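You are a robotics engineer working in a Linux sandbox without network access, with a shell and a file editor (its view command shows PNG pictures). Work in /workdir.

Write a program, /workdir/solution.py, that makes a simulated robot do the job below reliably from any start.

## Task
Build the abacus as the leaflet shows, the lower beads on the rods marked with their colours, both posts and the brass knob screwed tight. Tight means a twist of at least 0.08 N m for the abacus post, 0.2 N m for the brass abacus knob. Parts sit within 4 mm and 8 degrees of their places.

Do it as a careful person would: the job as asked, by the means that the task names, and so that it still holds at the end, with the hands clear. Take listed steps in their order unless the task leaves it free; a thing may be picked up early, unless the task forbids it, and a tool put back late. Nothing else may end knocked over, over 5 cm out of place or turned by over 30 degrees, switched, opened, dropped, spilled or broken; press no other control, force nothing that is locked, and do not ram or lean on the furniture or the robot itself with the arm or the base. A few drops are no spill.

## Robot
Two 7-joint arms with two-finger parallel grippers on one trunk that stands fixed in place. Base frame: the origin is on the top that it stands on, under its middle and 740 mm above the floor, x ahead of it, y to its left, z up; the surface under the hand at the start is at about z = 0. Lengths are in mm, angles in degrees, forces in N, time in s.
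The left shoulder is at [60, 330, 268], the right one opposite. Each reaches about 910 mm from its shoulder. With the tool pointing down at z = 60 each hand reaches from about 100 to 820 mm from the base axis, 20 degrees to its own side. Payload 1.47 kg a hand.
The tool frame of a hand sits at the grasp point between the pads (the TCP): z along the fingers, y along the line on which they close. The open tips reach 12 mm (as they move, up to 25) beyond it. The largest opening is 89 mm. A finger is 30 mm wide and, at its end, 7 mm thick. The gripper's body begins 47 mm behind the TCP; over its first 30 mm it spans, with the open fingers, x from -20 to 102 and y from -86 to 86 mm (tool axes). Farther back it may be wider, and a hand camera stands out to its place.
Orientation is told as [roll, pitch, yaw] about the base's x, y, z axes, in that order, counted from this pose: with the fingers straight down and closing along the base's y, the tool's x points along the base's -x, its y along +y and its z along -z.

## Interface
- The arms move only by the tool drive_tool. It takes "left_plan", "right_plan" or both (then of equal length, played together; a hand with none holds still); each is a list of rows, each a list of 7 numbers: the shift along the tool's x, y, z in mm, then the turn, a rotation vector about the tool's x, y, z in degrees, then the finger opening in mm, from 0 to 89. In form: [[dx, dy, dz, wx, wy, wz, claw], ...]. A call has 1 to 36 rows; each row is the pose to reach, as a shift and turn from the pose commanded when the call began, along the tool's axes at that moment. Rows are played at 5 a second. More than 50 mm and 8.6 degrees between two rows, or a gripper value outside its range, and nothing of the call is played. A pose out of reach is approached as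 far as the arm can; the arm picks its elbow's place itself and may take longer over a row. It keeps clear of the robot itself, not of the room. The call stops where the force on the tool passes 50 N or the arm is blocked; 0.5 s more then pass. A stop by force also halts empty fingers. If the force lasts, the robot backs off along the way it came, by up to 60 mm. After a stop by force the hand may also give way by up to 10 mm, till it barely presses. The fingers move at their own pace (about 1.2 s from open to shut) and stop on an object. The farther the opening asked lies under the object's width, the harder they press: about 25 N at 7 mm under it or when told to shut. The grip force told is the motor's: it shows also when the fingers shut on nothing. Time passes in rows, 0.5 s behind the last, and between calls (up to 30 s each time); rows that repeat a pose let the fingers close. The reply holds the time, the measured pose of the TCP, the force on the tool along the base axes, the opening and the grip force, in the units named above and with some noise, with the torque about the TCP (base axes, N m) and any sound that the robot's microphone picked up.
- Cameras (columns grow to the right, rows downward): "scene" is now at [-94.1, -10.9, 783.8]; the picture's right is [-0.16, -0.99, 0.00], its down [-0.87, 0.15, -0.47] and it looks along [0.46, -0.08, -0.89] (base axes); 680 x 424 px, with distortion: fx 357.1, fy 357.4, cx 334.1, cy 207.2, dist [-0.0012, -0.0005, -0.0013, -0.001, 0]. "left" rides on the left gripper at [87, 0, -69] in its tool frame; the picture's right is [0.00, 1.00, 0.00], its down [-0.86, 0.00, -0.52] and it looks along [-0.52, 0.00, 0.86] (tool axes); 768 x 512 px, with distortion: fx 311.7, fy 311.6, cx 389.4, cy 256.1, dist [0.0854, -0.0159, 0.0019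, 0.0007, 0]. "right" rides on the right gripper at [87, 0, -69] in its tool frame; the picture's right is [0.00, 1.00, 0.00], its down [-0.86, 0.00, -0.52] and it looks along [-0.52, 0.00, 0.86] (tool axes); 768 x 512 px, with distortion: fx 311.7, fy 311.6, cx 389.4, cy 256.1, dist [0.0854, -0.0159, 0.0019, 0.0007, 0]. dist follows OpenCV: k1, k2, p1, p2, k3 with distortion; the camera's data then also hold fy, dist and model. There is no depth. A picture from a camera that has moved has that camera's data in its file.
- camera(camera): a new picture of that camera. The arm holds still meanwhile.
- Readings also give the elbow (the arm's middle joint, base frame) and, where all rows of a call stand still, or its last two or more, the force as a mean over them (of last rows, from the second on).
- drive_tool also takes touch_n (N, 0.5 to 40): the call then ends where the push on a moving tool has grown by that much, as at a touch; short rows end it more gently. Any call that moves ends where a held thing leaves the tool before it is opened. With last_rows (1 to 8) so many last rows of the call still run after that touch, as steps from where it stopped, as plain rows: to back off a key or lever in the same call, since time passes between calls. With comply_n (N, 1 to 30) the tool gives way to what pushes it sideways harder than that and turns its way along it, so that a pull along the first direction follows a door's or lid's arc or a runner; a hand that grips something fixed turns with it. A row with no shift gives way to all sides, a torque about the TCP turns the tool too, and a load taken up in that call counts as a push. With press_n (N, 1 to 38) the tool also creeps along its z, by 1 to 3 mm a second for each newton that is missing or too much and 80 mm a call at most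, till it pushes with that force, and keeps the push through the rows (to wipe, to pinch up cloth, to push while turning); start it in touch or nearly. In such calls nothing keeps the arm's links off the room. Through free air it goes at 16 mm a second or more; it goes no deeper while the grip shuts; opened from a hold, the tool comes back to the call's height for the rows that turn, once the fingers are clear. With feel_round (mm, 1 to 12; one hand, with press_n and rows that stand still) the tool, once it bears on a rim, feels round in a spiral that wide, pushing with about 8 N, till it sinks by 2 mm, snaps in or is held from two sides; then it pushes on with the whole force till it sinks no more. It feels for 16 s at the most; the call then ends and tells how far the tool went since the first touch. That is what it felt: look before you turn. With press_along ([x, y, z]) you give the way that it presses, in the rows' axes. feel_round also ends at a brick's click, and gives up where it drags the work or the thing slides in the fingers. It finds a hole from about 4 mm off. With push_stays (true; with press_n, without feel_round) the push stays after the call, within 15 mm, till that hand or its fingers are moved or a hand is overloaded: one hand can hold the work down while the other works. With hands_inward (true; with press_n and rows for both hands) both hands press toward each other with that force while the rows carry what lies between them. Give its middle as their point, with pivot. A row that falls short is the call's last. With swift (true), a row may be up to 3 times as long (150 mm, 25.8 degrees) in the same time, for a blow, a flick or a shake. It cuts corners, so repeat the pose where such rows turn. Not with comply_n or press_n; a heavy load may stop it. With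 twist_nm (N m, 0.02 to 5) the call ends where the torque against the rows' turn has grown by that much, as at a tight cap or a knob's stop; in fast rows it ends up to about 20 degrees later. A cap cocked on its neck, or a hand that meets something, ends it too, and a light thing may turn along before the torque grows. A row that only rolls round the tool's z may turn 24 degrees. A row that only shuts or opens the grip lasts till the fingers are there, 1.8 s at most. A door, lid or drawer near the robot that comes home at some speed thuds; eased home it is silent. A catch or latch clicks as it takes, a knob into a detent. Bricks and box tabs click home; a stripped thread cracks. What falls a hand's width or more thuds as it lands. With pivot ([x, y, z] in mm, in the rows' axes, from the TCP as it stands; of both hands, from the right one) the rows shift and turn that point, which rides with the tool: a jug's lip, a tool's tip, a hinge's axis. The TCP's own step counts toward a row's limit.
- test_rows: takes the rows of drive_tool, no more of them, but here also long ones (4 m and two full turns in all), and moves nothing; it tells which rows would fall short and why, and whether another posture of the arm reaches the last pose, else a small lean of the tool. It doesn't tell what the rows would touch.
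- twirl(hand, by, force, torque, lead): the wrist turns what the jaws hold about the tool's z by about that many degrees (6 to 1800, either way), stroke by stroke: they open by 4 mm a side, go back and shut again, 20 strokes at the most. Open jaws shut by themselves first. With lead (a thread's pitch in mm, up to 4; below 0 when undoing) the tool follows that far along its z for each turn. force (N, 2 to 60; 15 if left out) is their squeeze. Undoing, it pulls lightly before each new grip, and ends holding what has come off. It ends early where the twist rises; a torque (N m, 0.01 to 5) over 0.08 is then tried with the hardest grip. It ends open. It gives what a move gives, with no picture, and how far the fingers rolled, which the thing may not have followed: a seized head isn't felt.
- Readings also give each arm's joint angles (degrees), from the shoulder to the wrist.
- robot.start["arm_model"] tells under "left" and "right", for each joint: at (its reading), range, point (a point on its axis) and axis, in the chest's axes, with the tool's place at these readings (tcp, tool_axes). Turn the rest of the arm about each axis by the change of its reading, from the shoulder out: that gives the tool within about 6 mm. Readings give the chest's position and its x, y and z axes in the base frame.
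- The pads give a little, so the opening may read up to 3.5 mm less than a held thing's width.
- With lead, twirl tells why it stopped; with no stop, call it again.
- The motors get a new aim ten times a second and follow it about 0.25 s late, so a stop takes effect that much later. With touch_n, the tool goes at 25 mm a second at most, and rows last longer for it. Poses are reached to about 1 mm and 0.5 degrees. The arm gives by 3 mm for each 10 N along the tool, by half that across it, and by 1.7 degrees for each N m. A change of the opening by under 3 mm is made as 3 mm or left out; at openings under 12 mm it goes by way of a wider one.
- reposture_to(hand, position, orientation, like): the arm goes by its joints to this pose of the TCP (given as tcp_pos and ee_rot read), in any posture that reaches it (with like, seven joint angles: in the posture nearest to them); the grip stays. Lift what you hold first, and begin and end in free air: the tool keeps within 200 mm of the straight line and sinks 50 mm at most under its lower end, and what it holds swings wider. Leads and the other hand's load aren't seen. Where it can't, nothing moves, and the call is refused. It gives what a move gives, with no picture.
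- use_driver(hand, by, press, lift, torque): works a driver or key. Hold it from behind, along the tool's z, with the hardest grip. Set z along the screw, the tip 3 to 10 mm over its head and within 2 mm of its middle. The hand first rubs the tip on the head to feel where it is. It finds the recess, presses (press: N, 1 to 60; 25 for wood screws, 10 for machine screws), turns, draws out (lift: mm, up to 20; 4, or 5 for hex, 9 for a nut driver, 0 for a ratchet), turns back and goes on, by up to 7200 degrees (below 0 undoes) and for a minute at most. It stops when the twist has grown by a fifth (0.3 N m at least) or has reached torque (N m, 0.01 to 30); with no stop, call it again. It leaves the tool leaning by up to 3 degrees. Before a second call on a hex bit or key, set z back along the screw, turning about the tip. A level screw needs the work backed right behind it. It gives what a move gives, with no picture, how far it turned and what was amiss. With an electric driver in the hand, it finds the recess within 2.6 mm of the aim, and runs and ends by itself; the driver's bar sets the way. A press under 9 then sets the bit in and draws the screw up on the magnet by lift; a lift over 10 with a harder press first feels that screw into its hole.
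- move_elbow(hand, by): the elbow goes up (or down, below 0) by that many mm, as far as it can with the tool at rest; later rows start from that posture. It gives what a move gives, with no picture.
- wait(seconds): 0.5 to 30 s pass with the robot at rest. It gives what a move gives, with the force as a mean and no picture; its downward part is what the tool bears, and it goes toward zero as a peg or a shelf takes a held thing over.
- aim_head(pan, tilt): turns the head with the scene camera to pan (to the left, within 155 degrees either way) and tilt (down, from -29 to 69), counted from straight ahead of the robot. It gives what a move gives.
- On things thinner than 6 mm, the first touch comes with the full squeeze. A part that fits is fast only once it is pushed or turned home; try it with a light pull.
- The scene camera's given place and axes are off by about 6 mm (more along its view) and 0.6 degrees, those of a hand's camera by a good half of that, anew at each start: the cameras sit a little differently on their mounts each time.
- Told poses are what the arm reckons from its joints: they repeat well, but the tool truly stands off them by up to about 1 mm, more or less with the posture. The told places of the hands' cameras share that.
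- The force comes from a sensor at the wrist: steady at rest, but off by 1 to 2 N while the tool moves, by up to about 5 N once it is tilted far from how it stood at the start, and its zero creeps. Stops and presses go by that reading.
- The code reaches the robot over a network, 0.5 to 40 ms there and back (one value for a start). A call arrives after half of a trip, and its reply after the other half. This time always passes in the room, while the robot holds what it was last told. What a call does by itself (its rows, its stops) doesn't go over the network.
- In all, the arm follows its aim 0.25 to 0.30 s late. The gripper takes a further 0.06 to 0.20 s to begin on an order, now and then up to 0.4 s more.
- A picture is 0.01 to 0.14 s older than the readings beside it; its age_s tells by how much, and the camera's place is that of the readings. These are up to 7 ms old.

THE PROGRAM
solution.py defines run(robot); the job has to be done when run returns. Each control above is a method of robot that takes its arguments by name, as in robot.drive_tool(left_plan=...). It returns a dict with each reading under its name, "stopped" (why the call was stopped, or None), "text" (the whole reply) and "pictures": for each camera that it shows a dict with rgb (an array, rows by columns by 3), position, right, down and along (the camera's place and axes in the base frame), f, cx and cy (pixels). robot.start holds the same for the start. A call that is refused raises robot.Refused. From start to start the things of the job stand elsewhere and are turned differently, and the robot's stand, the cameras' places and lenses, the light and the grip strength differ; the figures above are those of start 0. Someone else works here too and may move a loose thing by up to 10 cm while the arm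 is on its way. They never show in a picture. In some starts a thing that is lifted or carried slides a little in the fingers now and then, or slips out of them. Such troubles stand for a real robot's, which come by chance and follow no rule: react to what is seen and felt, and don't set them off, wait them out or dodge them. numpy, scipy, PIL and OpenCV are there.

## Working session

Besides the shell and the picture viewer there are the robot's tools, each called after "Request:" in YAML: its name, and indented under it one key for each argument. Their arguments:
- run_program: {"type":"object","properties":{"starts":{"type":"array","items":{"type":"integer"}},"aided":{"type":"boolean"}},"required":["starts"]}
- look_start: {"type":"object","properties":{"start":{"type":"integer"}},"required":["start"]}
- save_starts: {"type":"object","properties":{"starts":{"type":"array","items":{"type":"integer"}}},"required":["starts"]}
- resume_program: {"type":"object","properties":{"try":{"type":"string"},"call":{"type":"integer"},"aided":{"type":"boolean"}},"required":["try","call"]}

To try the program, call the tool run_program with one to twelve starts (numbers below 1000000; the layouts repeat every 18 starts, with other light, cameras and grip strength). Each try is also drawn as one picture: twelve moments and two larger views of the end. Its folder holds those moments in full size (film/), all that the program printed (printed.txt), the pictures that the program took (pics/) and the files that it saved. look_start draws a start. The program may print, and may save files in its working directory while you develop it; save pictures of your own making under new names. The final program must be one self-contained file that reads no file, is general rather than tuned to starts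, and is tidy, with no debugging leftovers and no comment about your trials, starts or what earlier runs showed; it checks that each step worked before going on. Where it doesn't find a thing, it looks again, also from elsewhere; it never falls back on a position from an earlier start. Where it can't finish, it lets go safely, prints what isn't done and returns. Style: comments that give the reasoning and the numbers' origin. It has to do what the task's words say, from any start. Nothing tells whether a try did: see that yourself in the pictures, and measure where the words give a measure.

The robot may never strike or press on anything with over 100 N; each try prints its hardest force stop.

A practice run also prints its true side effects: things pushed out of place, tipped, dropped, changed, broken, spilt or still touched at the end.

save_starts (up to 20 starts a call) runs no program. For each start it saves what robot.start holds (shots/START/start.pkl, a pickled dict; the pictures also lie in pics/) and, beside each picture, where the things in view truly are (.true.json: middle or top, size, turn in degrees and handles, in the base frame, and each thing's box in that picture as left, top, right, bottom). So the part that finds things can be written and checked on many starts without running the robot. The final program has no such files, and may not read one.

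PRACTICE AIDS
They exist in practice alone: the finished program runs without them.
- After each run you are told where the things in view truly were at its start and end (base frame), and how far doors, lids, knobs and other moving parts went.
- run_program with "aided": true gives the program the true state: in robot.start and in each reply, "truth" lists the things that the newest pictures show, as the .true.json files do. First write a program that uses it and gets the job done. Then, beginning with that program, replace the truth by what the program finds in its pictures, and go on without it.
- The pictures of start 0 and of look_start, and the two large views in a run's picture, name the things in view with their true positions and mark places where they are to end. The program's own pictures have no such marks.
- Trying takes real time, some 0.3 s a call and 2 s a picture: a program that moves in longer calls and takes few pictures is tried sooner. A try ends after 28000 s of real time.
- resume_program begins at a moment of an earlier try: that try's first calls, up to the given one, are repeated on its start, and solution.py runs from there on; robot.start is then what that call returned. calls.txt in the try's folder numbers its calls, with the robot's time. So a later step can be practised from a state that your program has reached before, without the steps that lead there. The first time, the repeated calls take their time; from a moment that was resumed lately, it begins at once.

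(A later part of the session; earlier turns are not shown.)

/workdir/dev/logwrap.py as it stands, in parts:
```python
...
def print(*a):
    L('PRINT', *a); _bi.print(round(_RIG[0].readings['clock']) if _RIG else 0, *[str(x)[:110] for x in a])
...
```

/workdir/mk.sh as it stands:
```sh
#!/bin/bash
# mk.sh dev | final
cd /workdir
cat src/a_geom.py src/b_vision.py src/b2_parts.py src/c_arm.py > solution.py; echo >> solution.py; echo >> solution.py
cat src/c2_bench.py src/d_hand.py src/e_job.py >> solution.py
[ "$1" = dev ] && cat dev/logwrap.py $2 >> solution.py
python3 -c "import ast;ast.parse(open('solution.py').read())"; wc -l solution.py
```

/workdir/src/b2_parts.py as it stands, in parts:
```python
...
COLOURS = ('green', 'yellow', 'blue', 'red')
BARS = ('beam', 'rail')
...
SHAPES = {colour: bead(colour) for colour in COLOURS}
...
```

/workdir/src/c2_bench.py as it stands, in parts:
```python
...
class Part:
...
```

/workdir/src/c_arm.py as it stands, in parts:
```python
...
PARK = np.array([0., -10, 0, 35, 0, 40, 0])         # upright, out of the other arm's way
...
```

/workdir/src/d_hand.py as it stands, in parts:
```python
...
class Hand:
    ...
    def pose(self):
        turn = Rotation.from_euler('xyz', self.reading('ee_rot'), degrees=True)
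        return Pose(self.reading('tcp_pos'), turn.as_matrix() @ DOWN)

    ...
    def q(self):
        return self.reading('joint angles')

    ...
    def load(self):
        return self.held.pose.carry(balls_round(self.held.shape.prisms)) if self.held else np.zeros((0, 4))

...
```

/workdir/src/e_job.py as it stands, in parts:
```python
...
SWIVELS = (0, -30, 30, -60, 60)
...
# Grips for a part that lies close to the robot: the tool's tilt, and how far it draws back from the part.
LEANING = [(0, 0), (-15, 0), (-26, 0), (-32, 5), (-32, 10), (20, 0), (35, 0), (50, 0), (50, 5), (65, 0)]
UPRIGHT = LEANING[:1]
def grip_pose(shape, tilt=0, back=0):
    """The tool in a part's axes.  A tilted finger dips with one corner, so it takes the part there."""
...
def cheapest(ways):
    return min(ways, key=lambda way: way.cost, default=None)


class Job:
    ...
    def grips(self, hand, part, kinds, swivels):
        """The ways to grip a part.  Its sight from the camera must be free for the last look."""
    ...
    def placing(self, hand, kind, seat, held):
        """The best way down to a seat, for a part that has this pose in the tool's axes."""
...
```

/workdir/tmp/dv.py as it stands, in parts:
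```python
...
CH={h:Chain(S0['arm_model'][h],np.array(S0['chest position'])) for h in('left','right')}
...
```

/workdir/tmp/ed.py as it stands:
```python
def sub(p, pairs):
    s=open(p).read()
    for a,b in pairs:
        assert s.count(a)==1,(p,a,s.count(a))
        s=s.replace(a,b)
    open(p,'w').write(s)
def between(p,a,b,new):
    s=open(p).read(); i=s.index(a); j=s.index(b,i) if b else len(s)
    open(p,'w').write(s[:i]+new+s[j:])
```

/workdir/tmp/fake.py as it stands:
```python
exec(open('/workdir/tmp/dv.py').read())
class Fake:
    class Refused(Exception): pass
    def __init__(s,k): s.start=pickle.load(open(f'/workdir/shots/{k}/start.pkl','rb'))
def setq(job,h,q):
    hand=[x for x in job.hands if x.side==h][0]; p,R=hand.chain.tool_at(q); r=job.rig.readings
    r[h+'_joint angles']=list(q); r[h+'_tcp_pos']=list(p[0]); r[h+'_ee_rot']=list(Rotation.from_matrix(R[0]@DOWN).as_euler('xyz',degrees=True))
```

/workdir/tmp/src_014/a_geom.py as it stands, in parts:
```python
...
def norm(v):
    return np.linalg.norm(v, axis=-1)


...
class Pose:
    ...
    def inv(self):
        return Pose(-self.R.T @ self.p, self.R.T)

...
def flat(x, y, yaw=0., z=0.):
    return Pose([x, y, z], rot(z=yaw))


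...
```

```bash
cd /workdir; cat > tmp/t11.py <<'E'
exec(open('/workdir/tmp/fake.py').read())
LY=pickle.load(open('tmp/layouts.pk','rb'))
for k in map(int,sys.argv[1:]):
    job=Job(Fake(k)); B=job.bench; B.table=flat(400,0),np.array([600.,900]); L=LY[k]
    B.base=[flat(x,y,yaw) for n,x,y,yaw in L if 'base' in n][0]
    B.loose=[Part(n,flat(x,y,yaw),1.,2.) for n,x,y,yaw in L if n in COLOURS+BARS+('knob',)]
    for h in CH: setq(job,h,PARK)
    out=[''.join(h.side[0] for h in job.hands if job.placing(h,kind,flat(x,0),grip_pose(SHAPES[kind]).inv())) for kind,x in (('post',-81),('post',81),('green',-44),('blue',44),('beam',0),('knob',0))]
    print(k,out); bu=[h for h in job.hands if h.side[0] in out[2]]
    for p in list(B.loose):
        if any(job.grips(h,p,UPRIGHT,[0]) for h in bu): continue
        t0=time.time(); W=[w for h in job.hands for w in job.grips(h,p,LEANING,SWIVELS)]; w=cheapest(W)
        print('    ',p.kind,p.pose.p[:2].round(),len(W),None if w is None else (w.hand.side,round(w.cost),int(w.length),round(np.degrees(np.arcsin(w.goal.R[2,0]))),round(norm((w.goal.p-p.pose.p)[:2])),w.q.round().astype(int).tolist()),round(time.time()-t0,1))
E
python3 tmp/t11.py 4 13 5 12 14 15 16 17; ./mk.sh dev
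```

```text
4 ['lr', 'lr', 'lr', 'lr', 'lr', 'lr']
     green [ 155. -323.] 32 ('left', 35, 180, -32, 7, [71, 57, 0, 68, 35, 66, 63]) 0.5
     green [56. 78.] 32 ('right', 26, 240, -15, 4, [87, 17, 0, 131, 13, 45, 27]) 0.7
     yellow [ 157. -218.] 32 ('left', 14, 240, -15, 4, [76, 35, 0, 103, 19, 48, 60]) 0.7
     blue [ 156. -449.] 24 ('right', 24, 240, -26, 0, [-49, -14, 0, 170, -3, 50, -3]) 0.4
13 ['lr', 'lr', 'lr', 'lr', 'lr', 'lr']
     green [ 120. -180.] 32 ('left', 15, 240, -15, 4, [81, 24, 0, 123, 29, 29, 92]) 0.7
     green [  42. -125.] 32 ('left', 15, 240, -15, 4, [89, 17, 0, 133, 31, 29, 77]) 0.7
     green [85. 30.] 32 ('right', 29, 240, -32, 7, [74, 19, 0, 129, 24, 59, 24]) 0.9
     yellow [  55. -247.] 0 None 0.4
     blue [219. 311.] 32 ('right', 10, 240, 0, 0, [56, 56, 30, 73, -29, 58, -16]) 0.7
     red [ 38. 133.] 32 ('right', 18, 240, 20, 2, [89, 17, 0, 134, 43, 27, -105]) 0.7
     yellow [ 201. -454.] 32 ('right', 19, 240, -15, 4, [-42, -19, 0, 173, 1, 41, 2]) 0.5
     blue [  85. -466.] 16 ('right', 24, 240, -26, 0, [-79, -17, 0, 172, -1, 51, -1]) 0.4
5 ['lr', 'lr', 'lr', 'lr', 'lr', 'lr']
     green [ 203. -337.] 32 ('left', 24, 240, 20, 2, [74, 49, 0, 82, 26, 41, -76]) 0.5
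     yellow [ 163. -200.] 32 ('left', 13, 240, -15, 4, [75, 32, 0, 107, 20, 47, 58]) 0.8
     blue [ 135. -267.] 32 ('left', 36, 240, -32, 7, [73, 39, 0, 100, 46, 47, 64]) 0.6
     blue [156. 195.] 32 ('right', 14, 240, -15, 4, [75, 31, 0, 110, 21, 45, 62]) 0.7
     blue [87. 45.] 32 ('right', 20, 240, -26, 0, [79, 19, 0, 128, 17, 56, 21]) 0.8
     yellow [ 154. -445.] 16 ('right', 24, 240, -26, 0, [-53, -15, 0, 170, 3, 51, 3]) 0.4
     knob [   2. -177.] 32 ('right', 22, 240, 20, 2, [124, -24, 0, 177, -19, 44, 154]) 0.7
12 ['lr', 'lr', 'lr', 'lr', 'lr', 'lr']
     green [177. 263.] 32 ('right', 13, 240, -15, 4, [75, 43, 0, 89, 18, 53, 64]) 0.7
     yellow [ 205. -427.] 32 ('left', 17, 240, 20, 2, [75, 76, 0, 33, 19, 60, -62]) 0.6
14 ['lr', 'r', 'lr', 'lr', 'lr', 'lr']
15 ['r', 'r', 'lr', 'lr', 'lr', 'lr']
     yellow [ 221. -396.] 32 ('left', 17, 240, 20, 2, [74, 62, 0, 58, 21, 49, -65]) 0.6
     red [ 238. -463.] 32 ('right', 18, 240, -15, 4, [-38, -11, 0, 166, 3, 40, 4]) 0.5
16 ['lr', 'lr', 'lr', 'lr', 'lr', 'lr']
17 ['l', 'lr', 'lr', 'lr', 'lr', 'lr']
     green [265. 400.] 32 ('right', 16, 240, 20, 2, [73, 61, 0, 63, 12, 38, -30]) 0.6
     blue [147. 238.] 32 ('right', 19, 240, -26, 0, [73, 39, 0, 97, 33, 53, 58]) 0.7
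     red [87. 14.] 32 ('left', 30, 240, -32, 7, [69, 10, 0, 144, 34, 51, 28]) 0.9
1588 solution.py
```

```bash
cd /workdir; python3 - <<'E'
exec(open('tmp/ed.py').read())
sub('tmp/t11.py',[("    for p in list(B.loose):\n","    O=COLOURS[:3]+('beam','red','rail','knob'); ALL=list(B.loose)\n    for p in ALL:\n        B.loose=[x for x in ALL if O.index(x.kind)>O.index(p.kind)]\n")])
E
python3 tmp/t11.py 13; sed -i 's/(-32, 5), (-32, 10)/(-32, 6), (-32, 12)/' src/e_job.py;  python3 tmp/t11.py 13 | grep 247
```

```text
13 ['lr', 'lr', 'lr', 'lr', 'lr', 'lr']
     green [ 120. -180.] 32 ('left', 15, 240, -15, 4, [81, 24, 0, 123, 29, 29, 92]) 0.7
     green [  42. -125.] 32 ('left', 15, 240, -15, 4, [89, 17, 0, 133, 31, 29, 77]) 0.7
     green [85. 30.] 32 ('right', 29, 240, -32, 7, [74, 19, 0, 129, 24, 59, 24]) 0.9
     yellow [  55. -247.] 8 ('right', 51, 240, -32, 12, [90, -20, 0, 176, 1, 56, 1]) 0.5
     blue [219. 311.] 32 ('right', 10, 240, 0, 0, [56, 56, 30, 73, -29, 58, -16]) 0.6
     red [ 38. 133.] 32 ('right', 18, 240, 20, 2, [89, 17, 0, 134, 43, 27, -105]) 0.6
     yellow [ 201. -454.] 32 ('right', 19, 240, -15, 4, [-42, -19, 0, 173, 1, 41, 2]) 0.5
     blue [  85. -466.] 16 ('right', 24, 240, -26, 0, [-79, -17, 0, 172, -1, 51, -1]) 0.4
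     yellow [  55. -247.] 14 ('right', 51, 240, -32, 14, [90, -19, 0, 175, 1, 56, 1]) 0.4
```

```bash
cd /workdir; sed -i 's/(-32, 12)/(-32, 11)/' src/e_job.py; ./mk.sh dev
```

```text
1588 solution.py
```

Request:
run_program:
  starts: [0,2,4,5,7,8,9,12,13,14,15,17]
  aided: true

```text
start 0: the program ran to its end; ended at 1255 s after 754 calls; force stops 0; side effects: none; picture: runs/019_start0/film.png
truly, at the start (base frame, mm): toy abacus base middle [380.0, -98.0, 103.0], turned -90.0 degrees; green abacus bead middle [197.0, -161.0, 10.0], turned -179.0 degrees; green abacus bead middle [356.0, 79.0, 10.0], turned -21.0 degrees; green abacus bead middle [239.0, -105.0, 10.0], turned -108.0 degrees; green abacus bead middle [295.0, 263.0, 10.0], turned 117.0 degrees; yellow abacus bead middle [76.0, -198.0, 10.0], turned -72.0 degrees; yellow abacus bead middle [294.0, -21.0, 10.0], turned 100.0 degrees; yellow abacus bead middle [524.0, -153.0, 10.0], turned -136.0 degrees; yellow abacus bead middle [76.0, 222.0, 10.0], turned 172.0 degrees; blue abacus bead middle [104.0, 84.0, 10.0], turned -24.0 degrees; blue abacus bead middle [448.0, -451.0, 10.0], turned 137.0 degrees; blue abacus bead middle [213.0, 18.0, 10.0], turned -172.0 degrees; blue abacus bead middle [379.0, 256.0, 10.0], turned -140.0 degrees; red abacus bead middle [196.0, -386.0, 10.0], turned 123.0 degrees; red abacus bead middle [142.0, 184.0, 10.0], turned -100.0 degrees; red abacus bead middle [501.0, 28.0, 10.0], turned 97.0 degrees
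truly, at the end (base frame, mm): toy abacus base middle [380.0, -99.0, 103.0], turned -90.0 degrees; green abacus bead middle [379.0, -55.0, 102.0], turned -131.0 degrees; green abacus bead middle [379.0, -54.0, 42.0], turned -72.0 degrees; green abacus bead middle [379.0, -54.0, 62.0], turned -122.0 degrees; green abacus bead middle [380.0, -54.0, 82.0], turned 50.0 degrees; yellow abacus bead middle [380.0, -99.0, 82.0], turned -15.0 degrees; yellow abacus bead middle [379.0, -99.0, 42.0], turned 49.0 degrees; yellow abacus bead middle [380.0, -99.0, 62.0], turned -166.0 degrees; yellow abacus bead middle [380.0, -99.0, 102.0], turned -169.0 degrees; blue abacus bead middle [379.0, -143.0, 102.0], turned -133.0 degrees; blue abacus bead middle [380.0, -143.0, 82.0], turned -150.0 degrees; blue abacus bead middle [380.0, -142.0, 42.0], turned -138.0 degrees; blue abacus bead middle [379.0, -142.0, 62.0], turned -115.0 degrees; red abacus bead middle [380.0, -142.0, 152.0], turned -161.0 degrees; red abacus bead middle [380.0, -99.0, 152.0], turned 166.0 degrees; red abacus bead middle [379.0, -54.0, 152.0], turned 85.0 degrees
1048 Trying again: the rail part does not go on
1250 The abacus is built.

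start 2: the program ran to its end; ended at 1297 s after 799 calls; force stops 0; side effects: none; picture: runs/019_start2/film.png
truly, at the start (base frame, mm): toy abacus base middle [413.0, -140.0, 103.0], turned 97.0 degrees; green abacus bead middle [-32.0, 118.0, 10.0], turned 83.0 degrees; green abacus bead middle [178.0, 119.0, 10.0], turned -96.0 degrees; green abacus bead middle [302.0, -429.0, 10.0], turned 109.0 degrees; green abacus bead middle [291.0, 65.0, 10.0], turned -143.0 degrees; yellow abacus bead middle [260.0, -172.0, 10.0], turned -118.0 degrees; yellow abacus bead middle [296.0, -53.0, 10.0], turned -43.0 degrees; yellow abacus bead middle [173.0, -17.0, 10.0], turned -44.0 degrees; blue abacus bead middle [331.0, 133.0, 10.0], turned 73.0 degrees; blue abacus bead middle [281.0, -266.0, 10.0], turned -9.0 degrees; blue abacus bead middle [104.0, 230.0, 10.0], turned 96.0 degrees; blue abacus bead middle [278.0, 314.0, 10.0], turned 70.0 degrees; red abacus bead middle [220.0, -439.0, 10.0], turned -114.0 degrees; red abacus bead middle [62.0, -64.0, 10.0], turned 170.0 degrees; red abacus bead middle [402.0, 98.0, 10.0], turned -93.0 degrees; white abacus beam middle [483.0, 197.0, 6.0], turned -167.0 degrees
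truly, at the end (base frame, mm): toy abacus base middle [413.0, -140.0, 103.0], turned 97.0 degrees; green abacus bead middle [418.0, -185.0, 102.0], turned -172.0 degrees; green abacus bead middle [418.0, -184.0, 42.0], turned -129.0 degrees; green abacus bead middle [418.0, -184.0, 62.0], turned -161.0 degrees; green abacus bead middle [418.0, -184.0, 82.0], turned -146.0 degrees; yellow abacus bead middle [412.0, -140.0, 102.0], turned -44.0 degrees; yellow abacus bead middle [412.0, -140.0, 42.0], turned -131.0 degrees; yellow abacus bead middle [412.0, -141.0, 62.0], turned -47.0 degrees; yellow abacus bead middle [412.0, -141.0, 82.0], turned -26.0 degrees; blue abacus bead middle [407.0, -97.0, 42.0], turned 102.0 degrees; blue abacus bead middle [408.0, -97.0, 62.0], turned -42.0 degrees; blue abacus bead middle [407.0, -97.0, 102.0], turned 135.0 degrees; blue abacus bead middle [408.0, -96.0, 82.0], turned 77.0 degrees; red abacus bead middle [413.0, -141.0, 152.0], turned -16.0 degrees; red abacus bead middle [408.0, -97.0, 152.0], turned 116.0 degrees; red abacus bead middle [418.0, -184.0, 152.0], turned -130.0 degrees
219 Trying again: stopped in row 5 (right hand): the held thing left the tool; the commanded pose is now the measured one
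388 Trying again: the fingers missed the green part
1082 Trying again: the rail part does not go on
1295 The abacus is built.

start 4: the program ran to its end; ended at 1256 s after 757 calls; force stops 0; side effects: none; picture: runs/019_start4/film.png
truly, at the start (base frame, mm): toy abacus base middle [328.0, -121.0, 103.0], turned -164.0 degrees; green abacus bead middle [353.0, 81.0, 10.0], turned -5.0 degrees; green abacus bead middle [436.0, 63.0, 10.0], turned -40.0 degrees; green abacus bead middle [155.0, -323.0, 10.0], turned 129.0 degrees; green abacus bead middle [56.0, 78.0, 10.0], turned 5.0 degrees; yellow abacus bead middle [157.0, -218.0, 10.0], turned 73.0 degrees; yellow abacus bead middle [507.0, -160.0, 10.0], turned 86.0 degrees; yellow abacus bead middle [628.0, -344.0, 10.0], turned -18.0 degrees; yellow abacus bead middle [191.0, 191.0, 10.0], turned -169.0 degrees; blue abacus bead middle [409.0, -4.0, 10.0], turned -2.0 degrees; blue abacus bead middle [185.0, 50.0, 10.0], turned 28.0 degrees; blue abacus bead middle [495.0, -53.0, 10.0], turned -36.0 degrees; red abacus bead middle [242.0, -249.0, 10.0], turned 4.0 degrees; red abacus bead middle [526.0, 33.0, 10.0], turned 78.0 degrees; red abacus bead middle [373.0, 326.0, 10.0], turned 68.0 degrees; white abacus beam middle [473.0, 208.0, 6.0], turned 16.0 degrees
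truly, at the end (base frame, mm): toy abacus base middle [328.0, -121.0, 103.0], turned -164.0 degrees; green abacus bead middle [370.0, -108.0, 62.0], turned 22.0 degrees; green abacus bead middle [371.0, -108.0, 42.0], turned 22.0 degrees; green abacus bead middle [371.0, -109.0, 102.0], turned -150.0 degrees; green abacus bead middle [371.0, -108.0, 82.0], turned -14.0 degrees; yellow abacus bead middle [328.0, -122.0, 102.0], turned 170.0 degrees; yellow abacus bead middle [328.0, -121.0, 42.0], turned 78.0 degrees; yellow abacus bead middle [328.0, -121.0, 82.0], turned 81.0 degrees; yellow abacus bead middle [328.0, -121.0, 62.0], turned -109.0 degrees; blue abacus bead middle [287.0, -134.0, 62.0], turned -35.0 degrees; blue abacus bead middle [286.0, -133.0, 102.0], turned 117.0 degrees; blue abacus bead middle [286.0, -133.0, 82.0], turned 117.0 degrees; blue abacus bead middle [287.0, -134.0, 42.0], turned -46.0 degrees; red abacus bead middle [286.0, -133.0, 152.0], turned 6.0 degrees; red abacus bead middle [370.0, -109.0, 152.0], turned 17.0 degrees; red abacus bead middle [328.0, -121.0, 152.0], turned 89.0 degrees
1026 Trying again: the rail part does not go on
1251 The abacus is built.

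start 5: the program ran to its end; ended at 1421 s after 874 calls; force stops 0; side effects: none; picture: runs/019_start5/film.png
truly, at the start (base frame, mm): toy abacus base middle [297.0, -86.0, 103.0], turned -91.0 degrees; green abacus bead middle [180.0, -2.0, 10.0], turned 47.0 degrees; green abacus bead middle [118.0, -121.0, 10.0], turned 133.0 degrees; green abacus bead middle [203.0, -337.0, 10.0], turned -102.0 degrees; green abacus bead middle [435.0, -13.0, 10.0], turned 56.0 degrees; yellow abacus bead middle [163.0, -200.0, 10.0], turned 12.0 degrees; yellow abacus bead middle [386.0, -418.0, 10.0], turned 78.0 degrees; yellow abacus bead middle [347.0, 140.0, 10.0], turned -41.0 degrees; blue abacus bead middle [357.0, 78.0, 10.0], turned -78.0 degrees; blue abacus bead middle [135.0, -267.0, 10.0], turned 145.0 degrees; blue abacus bead middle [156.0, 195.0, 10.0], turned 118.0 degrees; blue abacus bead middle [87.0, 45.0, 10.0], turned -179.0 degrees; red abacus bead middle [477.0, -383.0, 10.0], turned 89.0 degrees; red abacus bead middle [257.0, 102.0, 10.0], turned 85.0 degrees; red abacus bead middle [251.0, 157.0, 10.0], turned -10.0 degrees; white abacus beam middle [426.0, -182.0, 6.0], turned 86.0 degrees
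truly, at the end (base frame, mm): toy abacus base middle [296.0, -86.0, 103.0], turned -91.0 degrees; green abacus bead middle [297.0, -42.0, 62.0], turned 38.0 degrees; green abacus bead middle [296.0, -42.0, 82.0], turned 75.0 degrees; green abacus bead middle [296.0, -42.0, 102.0], turned -70.0 degrees; green abacus bead middle [297.0, -42.0, 42.0], turned 74.0 degrees; yellow abacus bead middle [296.0, -86.0, 82.0], turned 99.0 degrees; yellow abacus bead middle [296.0, -86.0, 102.0], turned 28.0 degrees; yellow abacus bead middle [297.0, -87.0, 62.0], turned 76.0 degrees; yellow abacus bead middle [297.0, -87.0, 42.0], turned -125.0 degrees; blue abacus bead middle [296.0, -130.0, 42.0], turned -97.0 degrees; blue abacus bead middle [295.0, -130.0, 102.0], turned 170.0 degrees; blue abacus bead middle [295.0, -130.0, 62.0], turned 33.0 degrees; blue abacus bead middle [295.0, -130.0, 82.0], turned 26.0 degrees; red abacus bead middle [296.0, -131.0, 152.0], turned -162.0 degrees; red abacus bead middle [296.0, -42.0, 152.0], turned 98.0 degrees; red abacus bead middle [296.0, -86.0, 152.0], turned -23.0 degrees
589 Trying again: stopped in row 7 (left hand): the held thing left the tool; the commanded pose is now the measured one
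1114 Trying again: the base keeps moving
1158 Trying again: no clear way for the right arm
1417 The abacus is built.

start 7: the program ran to its end; ended at 819 s after 752 calls; force stops 0; side effects: none; picture: runs/019_start7/film.png
truly, at the start (base frame, mm): toy abacus base middle [407.0, -99.0, 103.0], turned -89.0 degrees; green abacus bead middle [231.0, 121.0, 10.0], turned -27.0 degrees; green abacus bead middle [550.0, 220.0, 10.0], turned 109.0 degrees; green abacus bead middle [78.0, -142.0, 10.0], turned -130.0 degrees; green abacus bead middle [75.0, 118.0, 10.0], turned 19.0 degrees; yellow abacus bead middle [312.0, -267.0, 10.0], turned 87.0 degrees; yellow abacus bead middle [387.0, 71.0, 10.0], turned -24.0 degrees; yellow abacus bead middle [227.0, -9.0, 10.0], turned 100.0 degrees; yellow abacus bead middle [367.0, 160.0, 10.0], turned 45.0 degrees; blue abacus bead middle [555.0, 18.0, 10.0], turned -76.0 degrees; blue abacus bead middle [638.0, -309.0, 10.0], turned 47.0 degrees; blue abacus bead middle [224.0, 336.0, 10.0], turned -107.0 degrees; blue abacus bead middle [286.0, -140.0, 10.0], turned -162.0 degrees; red abacus bead middle [543.0, -100.0, 10.0], turned 66.0 degrees; red abacus bead middle [166.0, 213.0, 10.0], turned -161.0 degrees; red abacus bead middle [250.0, 195.0, 10.0], turned 118.0 degrees
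truly, at the end (base frame, mm): toy abacus base middle [407.0, -99.0, 103.0], turned -88.0 degrees; green abacus bead middle [406.0, -56.0, 42.0], turned 34.0 degrees; green abacus bead middle [405.0, -56.0, 82.0], turned 68.0 degrees; green abacus bead middle [78.0, -142.0, 10.0], turned -130.0 degrees; green abacus bead middle [406.0, -55.0, 62.0], turned -28.0 degrees; yellow abacus bead middle [312.0, -267.0, 10.0], turned 87.0 degrees; yellow abacus bead middle [387.0, 71.0, 10.0], turned -24.0 degrees; yellow abacus bead middle [227.0, -9.0, 10.0], turned 100.0 degrees; yellow abacus bead middle [367.0, 160.0, 10.0], turned 45.0 degrees; blue abacus bead middle [555.0, 18.0, 10.0], turned -76.0 degrees; blue abacus bead middle [638.0, -309.0, 10.0], turned 47.0 degrees; blue abacus bead middle [224.0, 336.0, 10.0], turned -107.0 degrees; blue abacus bead middle [286.0, -140.0, 10.0], turned -162.0 degrees; red abacus bead middle [543.0, -100.0, 10.0], turned 66.0 degrees; red abacus bead middle [166.0, 213.0, 10.0], turned -161.0 degrees; red abacus bead middle [250.0, 195.0, 10.0], turned 118.0 degrees
495 Trying again: no grip on a green part
535 Trying again: no grip on a green part
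575 Trying again: no grip on a green part
614 Trying again: no grip on a green part
654 Trying again: no grip on a green part
694 Trying again: no grip on a green part
733 Trying again: no grip on a green part
773 Trying again: no grip on a green part
813 Trying again: no grip on a green part
813 Stopped: the green part defies every attempt. Not mounted: green, yellow, yellow, yellow, yellow, blue, blue,

start 8: the program ran to its end; ended at 967 s after 598 calls; force stops 0; side effects: none; picture: runs/019_start8/film.png
truly, at the start (base frame, mm): toy abacus base middle [436.0, -206.0, 103.0], turned -94.0 degrees; green abacus bead middle [547.0, -232.0, 10.0], turned 116.0 degrees; green abacus bead middle [295.0, -306.0, 10.0], turned 138.0 degrees; green abacus bead middle [204.0, -461.0, 10.0], turned 103.0 degrees; green abacus bead middle [357.0, -53.0, 10.0], turned 96.0 degrees; yellow abacus bead middle [523.0, -586.0, 10.0], turned -21.0 degrees; yellow abacus bead middle [254.0, -374.0, 10.0], turned 34.0 degrees; yellow abacus bead middle [178.0, -392.0, 10.0], turned 135.0 degrees; yellow abacus bead middle [118.0, 58.0, 10.0], turned -67.0 degrees; blue abacus bead middle [273.0, -50.0, 10.0], turned -98.0 degrees; blue abacus bead middle [233.0, -255.0, 10.0], turned 175.0 degrees; blue abacus bead middle [319.0, 16.0, 10.0], turned 171.0 degrees; blue abacus bead middle [246.0, -110.0, 10.0], turned -6.0 degrees; red abacus bead middle [338.0, -175.0, 10.0], turned 30.0 degrees; red abacus bead middle [528.0, -47.0, 10.0], turned -5.0 degrees; red abacus bead middle [537.0, -158.0, 10.0], turned 153.0 degrees
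truly, at the end (base frame, mm): toy abacus base middle [436.0, -206.0, 103.0], turned -94.0 degrees; green abacus bead middle [438.0, -162.0, 102.0], turned 33.0 degrees; green abacus bead middle [438.0, -162.0, 62.0], turned 102.0 degrees; green abacus bead middle [439.0, -162.0, 82.0], turned -102.0 degrees; green abacus bead middle [439.0, -162.0, 42.0], turned -9.0 degrees; yellow abacus bead middle [437.0, -206.0, 42.0], turned 3.0 degrees; yellow abacus bead middle [436.0, -206.0, 82.0], turned -38.0 degrees; yellow abacus bead middle [436.0, -205.0, 102.0], turned -55.0 degrees; yellow abacus bead middle [436.0, -206.0, 62.0], turned -36.0 degrees; blue abacus bead middle [433.0, -250.0, 62.0], turned -103.0 degrees; blue abacus bead middle [233.0, -255.0, 10.0], turned 175.0 degrees; blue abacus bead middle [433.0, -250.0, 42.0], turned 103.0 degrees; blue abacus bead middle [433.0, -250.0, 82.0], turned -136.0 degrees; red abacus bead middle [338.0, -175.0, 10.0], turned 30.0 degrees; red abacus bead middle [528.0, -47.0, 10.0], turned -5.0 degrees; red abacus bead middle [537.0, -158.0, 10.0], turned 153.0 degrees
962 Stopped: a blue part within reach is not to be found. Not mounted: blue, beam, red, red, red, rail, knob.

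start 9: the program ran to its end; ended at 1209 s after 727 calls; force stops 0; side effects: none; picture: runs/019_start9/film.png
truly, at the start (base frame, mm): toy abacus base middle [457.0, 389.0, 103.0], turned 180.0 degrees; green abacus bead middle [544.0, 211.0, 10.0], turned -62.0 degrees; green abacus bead middle [230.0, 217.0, 10.0], turned -163.0 degrees; green abacus bead middle [327.0, 174.0, 10.0], turned 90.0 degrees; green abacus bead middle [308.0, 512.0, 10.0], turned 116.0 degrees; yellow abacus bead middle [393.0, -232.0, 10.0], turned 169.0 degrees; yellow abacus bead middle [96.0, -57.0, 10.0], turned 31.0 degrees; yellow abacus bead middle [289.0, 70.0, 10.0], turned -68.0 degrees; yellow abacus bead middle [215.0, 294.0, 10.0], turned -127.0 degrees; blue abacus bead middle [525.0, 53.0, 10.0], turned -1.0 degrees; blue abacus bead middle [474.0, 248.0, 10.0], turned 86.0 degrees; blue abacus bead middle [396.0, 201.0, 10.0], turned -9.0 degrees; red abacus bead middle [148.0, 48.0, 10.0], turned -23.0 degrees; red abacus bead middle [418.0, 588.0, 10.0], turned 157.0 degrees; white abacus beam middle [522.0, 613.0, 6.0], turned 115.0 degrees; black abacus rail middle [341.0, -103.0, 7.0], turned -14.0 degrees
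truly, at the end (base frame, mm): toy abacus base middle [456.0, 389.0, 103.0], turned 179.0 degrees; green abacus bead middle [501.0, 388.0, 82.0], turned -35.0 degrees; green abacus bead middle [500.0, 388.0, 102.0], turned -156.0 degrees; green abacus bead middle [501.0, 388.0, 42.0], turned 110.0 degrees; green abacus bead middle [501.0, 388.0, 62.0], turned 83.0 degrees; yellow abacus bead middle [456.0, 388.0, 62.0], turned -45.0 degrees; yellow abacus bead middle [456.0, 388.0, 102.0], turned 127.0 degrees; yellow abacus bead middle [456.0, 389.0, 42.0], turned -25.0 degrees; yellow abacus bead middle [456.0, 388.0, 82.0], turned -140.0 degrees; blue abacus bead middle [412.0, 389.0, 102.0], turned -13.0 degrees; blue abacus bead middle [412.0, 389.0, 82.0], turned 39.0 degrees; blue abacus bead middle [412.0, 389.0, 62.0], turned 118.0 degrees; blue abacus bead middle [412.0, 389.0, 42.0], turned 17.0 degrees; red abacus bead middle [413.0, 389.0, 152.0], turned 63.0 degrees; red abacus bead middle [500.0, 388.0, 152.0], turned 88.0 degrees; red abacus bead middle [456.0, 388.0, 152.0], turned 90.0 degrees
1206 The abacus is built.

start 12: the program ran to its end; ended at 954 s after 599 calls; force stops 0; side effects: none; picture: runs/019_start12/film.png
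truly, at the start (base frame, mm): toy abacus base middle [410.0, -80.0, 103.0], turned -90.0 degrees; green abacus bead middle [535.0, -140.0, 10.0], turned 175.0 degrees; green abacus bead middle [354.0, 202.0, 10.0], turned -17.0 degrees; green abacus bead middle [407.0, -404.0, 10.0], turned 106.0 degrees; green abacus bead middle [177.0, 263.0, 10.0], turned -91.0 degrees; yellow abacus bead middle [295.0, -155.0, 10.0], turned 4.0 degrees; yellow abacus bead middle [205.0, -427.0, 10.0], turned 81.0 degrees; yellow abacus bead middle [218.0, -173.0, 10.0], turned -172.0 degrees; yellow abacus bead middle [545.0, 166.0, 10.0], turned 82.0 degrees; blue abacus bead middle [429.0, 114.0, 10.0], turned 19.0 degrees; blue abacus bead middle [316.0, -310.0, 10.0], turned 63.0 degrees; blue abacus bead middle [170.0, 164.0, 10.0], turned 172.0 degrees; blue abacus bead middle [327.0, 49.0, 10.0], turned 21.0 degrees; red abacus bead middle [447.0, -237.0, 10.0], turned 169.0 degrees; red abacus bead middle [341.0, 292.0, 10.0], turned 41.0 degrees; red abacus bead middle [265.0, 309.0, 10.0], turned 98.0 degrees
truly, at the end (base frame, mm): toy abacus base middle [410.0, -81.0, 103.0], turned -90.0 degrees; green abacus bead middle [410.0, -37.0, 82.0], turned 107.0 degrees; green abacus bead middle [410.0, -36.0, 42.0], turned 33.0 degrees; green abacus bead middle [410.0, -37.0, 62.0], turned -140.0 degrees; green abacus bead middle [410.0, -36.0, 102.0], turned -79.0 degrees; yellow abacus bead middle [410.0, -80.0, 42.0], turned -36.0 degrees; yellow abacus bead middle [410.0, -80.0, 102.0], turned 142.0 degrees; yellow abacus bead middle [410.0, -81.0, 62.0], turned -112.0 degrees; yellow abacus bead middle [410.0, -81.0, 82.0], turned 15.0 degrees; blue abacus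 bead middle [410.0, -125.0, 82.0], turned 5.0 degrees; blue abacus bead middle [410.0, -125.0, 62.0], turned -175.0 degrees; blue abacus bead middle [410.0, -125.0, 102.0], turned 77.0 degrees; blue abacus bead middle [410.0, -124.0, 42.0], turned 27.0 degrees; red abacus bead middle [447.0, -237.0, 10.0], turned 169.0 degrees; red abacus bead middle [341.0, 292.0, 10.0], turned 41.0 degrees; red abacus bead middle [265.0, 309.0, 10.0], turned 98.0 degrees
948 Stopped: a beam part within reach is not to be found. Not mounted: beam, red, red, red, rail, knob.

start 13: the program ran to its end; ended at 1286 s after 785 calls; force stops 0; side effects: none; picture: runs/019_start13/film.png
truly, at the start (base frame, mm): toy abacus base middle [344.0, -90.0, 103.0], turned -80.0 degrees; green abacus bead middle [120.0, -180.0, 10.0], turned 81.0 degrees; green abacus bead middle [42.0, -125.0, 10.0], turned -60.0 degrees; green abacus bead middle [380.0, -302.0, 10.0], turned 179.0 degrees; green abacus bead middle [85.0, 30.0, 10.0], turned 123.0 degrees; yellow abacus bead middle [55.0, -247.0, 10.0], turned 58.0 degrees; yellow abacus bead middle [222.0, 187.0, 10.0], turned 13.0 degrees; blue abacus bead middle [147.0, 135.0, 10.0], turned -14.0 degrees; blue abacus bead middle [219.0, 311.0, 10.0], turned -133.0 degrees; blue abacus bead middle [242.0, -115.0, 10.0], turned -171.0 degrees; red abacus bead middle [170.0, -104.0, 10.0], turned -137.0 degrees; red abacus bead middle [38.0, 133.0, 10.0], turned 126.0 degrees; red abacus bead middle [150.0, 62.0, 10.0], turned 153.0 degrees; white abacus beam middle [369.0, 137.0, 6.0], turned 98.0 degrees; black abacus rail middle [287.0, -341.0, 7.0], turned -90.0 degrees; abacus post middle [370.0, -360.0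, 94.0], turned -90.0 degrees
truly, at the end (base frame, mm): toy abacus base middle [344.0, -90.0, 103.0], turned -79.0 degrees; green abacus bead middle [336.0, -47.0, 82.0], turned 145.0 degrees; green abacus bead middle [336.0, -47.0, 62.0], turned 36.0 degrees; green abacus bead middle [335.0, -48.0, 42.0], turned -125.0 degrees; green abacus bead middle [336.0, -47.0, 102.0], turned -123.0 degrees; yellow abacus bead middle [344.0, -90.0, 82.0], turned 63.0 degrees; yellow abacus bead middle [344.0, -90.0, 102.0], turned -74.0 degrees; yellow abacus bead middle [343.0, -90.0, 62.0], turned 120.0 degrees; yellow abacus bead middle [343.0, -90.0, 42.0], turned 65.0 degrees; blue abacus bead middle [351.0, -133.0, 42.0], turned -17.0 degrees; blue abacus bead middle [352.0, -134.0, 102.0], turned 64.0 degrees; blue abacus bead middle [351.0, -134.0, 82.0], turned 119.0 degrees; blue abacus bead middle [351.0, -134.0, 62.0], turned 180.0 degrees; red abacus bead middle [344.0, -90.0, 152.0], turned -96.0 degrees; red abacus bead middle [352.0, -133.0, 152.0], turned -1.0 degrees; red abacus bead middle [336.0, -47.0, 152.0], turned 118.0 degrees
395 Trying again: it found no way there; nothing moved
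1283 The abacus is built.

start 14: the program ran to its end; ended at 1129 s after 696 calls; force stops 0; side effects: none; picture: runs/019_start14/film.png
truly, at the start (base frame, mm): toy abacus base middle [425.0, -165.0, 103.0], turned -89.0 degrees; green abacus bead middle [436.0, 156.0, 10.0], turned 73.0 degrees; green abacus bead middle [532.0, -261.0, 10.0], turned 169.0 degrees; green abacus bead middle [242.0, -188.0, 10.0], turned 118.0 degrees; green abacus bead middle [314.0, -37.0, 10.0], turned -82.0 degrees; yellow abacus bead middle [257.0, -265.0, 10.0], turned 161.0 degrees; yellow abacus bead middle [237.0, -496.0, 10.0], turned -162.0 degrees; yellow abacus bead middle [415.0, -316.0, 10.0], turned -178.0 degrees; yellow abacus bead middle [501.0, 36.0, 10.0], turned -167.0 degrees; blue abacus bead middle [237.0, -103.0, 10.0], turned -92.0 degrees; blue abacus bead middle [306.0, -199.0, 10.0], turned -168.0 degrees; blue abacus bead middle [166.0, -25.0, 10.0], turned 74.0 degrees; blue abacus bead middle [67.0, 88.0, 10.0], turned -175.0 degrees; red abacus bead middle [227.0, 19.0, 10.0], turned 106.0 degrees; red abacus bead middle [409.0, 39.0, 10.0], turned -171.0 degrees; white abacus beam middle [305.0, 209.0, 6.0], turned 85.0 degrees
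truly, at the end (base frame, mm): toy abacus base middle [424.0, -165.0, 103.0], turned -89.0 degrees; green abacus bead middle [423.0, -121.0, 102.0], turned 27.0 degrees; green abacus bead middle [423.0, -121.0, 42.0], turned -167.0 degrees; green abacus bead middle [423.0, -121.0, 82.0], turned 59.0 degrees; green abacus bead middle [423.0, -121.0, 62.0], turned 175.0 degrees; yellow abacus bead middle [424.0, -165.0, 62.0], turned 137.0 degrees; yellow abacus bead middle [424.0, -165.0, 82.0], turned -38.0 degrees; yellow abacus bead middle [424.0, -165.0, 102.0], turned 106.0 degrees; yellow abacus bead middle [424.0, -166.0, 42.0], turned 171.0 degrees; blue abacus bead middle [425.0, -209.0, 62.0], turned -146.0 degrees; blue abacus bead middle [425.0, -209.0, 42.0], turned 175.0 degrees; blue abacus bead middle [425.0, -209.0, 102.0], turned -39.0 degrees; blue abacus bead middle [425.0, -209.0, 82.0], turned 41.0 degrees; red abacus bead middle [425.0, -210.0, 152.0], turned -37.0 degrees; red abacus bead middle [424.0, -165.0, 152.0], turned 158.0 degrees; red abacus bead middle [423.0, -122.0, 152.0], turned -139.0 degrees
631 Trying again: stopped in row 4 (right hand): the held thing left the tool; the commanded pose is now the measured one
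731 Trying again: the blue part does not go on
1126 The abacus is built.

start 15: the program ran to its end; ended at 1182 s after 705 calls; force stops 0; side effects: none; picture: runs/019_start15/film.png
truly, at the start (base frame, mm): toy abacus base middle [388.0, -242.0, 103.0], turned 28.0 degrees; green abacus bead middle [403.0, -8.0, 10.0], turned 104.0 degrees; green abacus bead middle [327.0, -86.0, 10.0], turned 20.0 degrees; green abacus bead middle [451.0, -415.0, 10.0], turned -172.0 degrees; green abacus bead middle [348.0, 148.0, 10.0], turned 52.0 degrees; yellow abacus bead middle [166.0, -587.0, 10.0], turned 24.0 degrees; yellow abacus bead middle [230.0, -197.0, 10.0], turned -115.0 degrees; yellow abacus bead middle [221.0, -396.0, 10.0], turned 39.0 degrees; yellow abacus bead middle [401.0, -89.0, 10.0], turned 8.0 degrees; blue abacus bead middle [511.0, 178.0, 10.0], turned -18.0 degrees; blue abacus bead middle [431.0, -481.0, 10.0], turned 104.0 degrees; blue abacus bead middle [471.0, -17.0, 10.0], turned 11.0 degrees; blue abacus bead middle [229.0, -62.0, 10.0], turned 3.0 degrees; red abacus bead middle [238.0, -463.0, 10.0], turned -164.0 degrees; red abacus bead middle [255.0, 159.0, 10.0], turned -29.0 degrees; red abacus bead middle [335.0, 79.0, 10.0], turned 67.0 degrees
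truly, at the end (base frame, mm): toy abacus base middle [388.0, -242.0, 103.0], turned 28.0 degrees; green abacus bead middle [349.0, -262.0, 42.0], turned 13.0 degrees; green abacus bead middle [349.0, -263.0, 82.0], turned -24.0 degrees; green abacus bead middle [349.0, -262.0, 62.0], turned -160.0 degrees; green abacus bead middle [349.0, -263.0, 102.0], turned 22.0 degrees; yellow abacus bead middle [388.0, -242.0, 102.0], turned -55.0 degrees; yellow abacus bead middle [388.0, -241.0, 62.0], turned -142.0 degrees; yellow abacus bead middle [388.0, -242.0, 82.0], turned 96.0 degrees; yellow abacus bead middle [388.0, -241.0, 42.0], turned 14.0 degrees; blue abacus bead middle [426.0, -220.0, 102.0], turned 16.0 degrees; blue abacus bead middle [427.0, -221.0, 82.0], turned 106.0 degrees; blue abacus bead middle [426.0, -221.0, 62.0], turned -38.0 degrees; blue abacus bead middle [427.0, -221.0, 42.0], turned -97.0 degrees; red abacus bead middle [427.0, -221.0, 152.0], turned -135.0 degrees; red abacus bead middle [388.0, -242.0, 152.0], turned -80.0 degrees; red abacus bead middle [349.0, -263.0, 152.0], turned -25.0 degrees
1178 The abacus is built.

start 17: the program ran to its end; ended at 1292 s after 795 calls; force stops 0; side effects: none; picture: runs/019_start17/film.png
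truly, at the start (base frame, mm): toy abacus base middle [423.0, 152.0, 103.0], turned -83.0 degrees; green abacus bead middle [265.0, 400.0, 10.0], turned 65.0 degrees; green abacus bead middle [180.0, 42.0, 10.0], turned 126.0 degrees; green abacus bead middle [537.0, -48.0, 10.0], turned -9.0 degrees; green abacus bead middle [311.0, 252.0, 10.0], turned -90.0 degrees; yellow abacus bead middle [315.0, -42.0, 10.0], turned -156.0 degrees; yellow abacus bead middle [110.0, -99.0, 10.0], turned -40.0 degrees; yellow abacus bead middle [303.0, 109.0, 10.0], turned -54.0 degrees; yellow abacus bead middle [345.0, 317.0, 10.0], turned 16.0 degrees; blue abacus bead middle [226.0, 118.0, 10.0], turned 162.0 degrees; blue abacus bead middle [543.0, 125.0, 10.0], turned 88.0 degrees; blue abacus bead middle [147.0, 238.0, 10.0], turned -112.0 degrees; red abacus bead middle [87.0, 14.0, 10.0], turned -14.0 degrees; red abacus bead middle [428.0, 573.0, 10.0], turned -157.0 degrees; white abacus beam middle [461.0, 404.0, 6.0], turned 44.0 degrees; black abacus rail middle [299.0, -306.0, 7.0], turned 38.0 degrees
truly, at the end (base frame, mm): toy abacus base middle [421.0, 153.0, 103.0], turned -85.0 degrees; green abacus bead middle [417.0, 196.0, 102.0], turned 38.0 degrees; green abacus bead middle [417.0, 196.0, 82.0], turned 95.0 degrees; green abacus bead middle [417.0, 196.0, 62.0], turned 8.0 degrees; green abacus bead middle [416.0, 196.0, 42.0], turned -125.0 degrees; yellow abacus bead middle [421.0, 153.0, 62.0], turned -131.0 degrees; yellow abacus bead middle [421.0, 153.0, 82.0], turned 18.0 degrees; yellow abacus bead middle [420.0, 153.0, 42.0], turned -25.0 degrees; yellow abacus bead middle [421.0, 153.0, 102.0], turned 67.0 degrees; blue abacus bead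 middle [425.0, 109.0, 42.0], turned 172.0 degrees; blue abacus bead middle [424.0, 109.0, 62.0], turned 119.0 degrees; blue abacus bead middle [425.0, 109.0, 102.0], turned 167.0 degrees; blue abacus bead middle [424.0, 109.0, 82.0], turned 47.0 degrees; red abacus bead middle [421.0, 153.0, 152.0], turned 7.0 degrees; red abacus bead middle [417.0, 197.0, 152.0], turned -167.0 degrees; red abacus bead middle [425.0, 109.0, 152.0], turned 67.0 degrees
832 Trying again: the beam part does not go on
1045 Trying again: the rail part does not go on
1288 The abacus is built.
```

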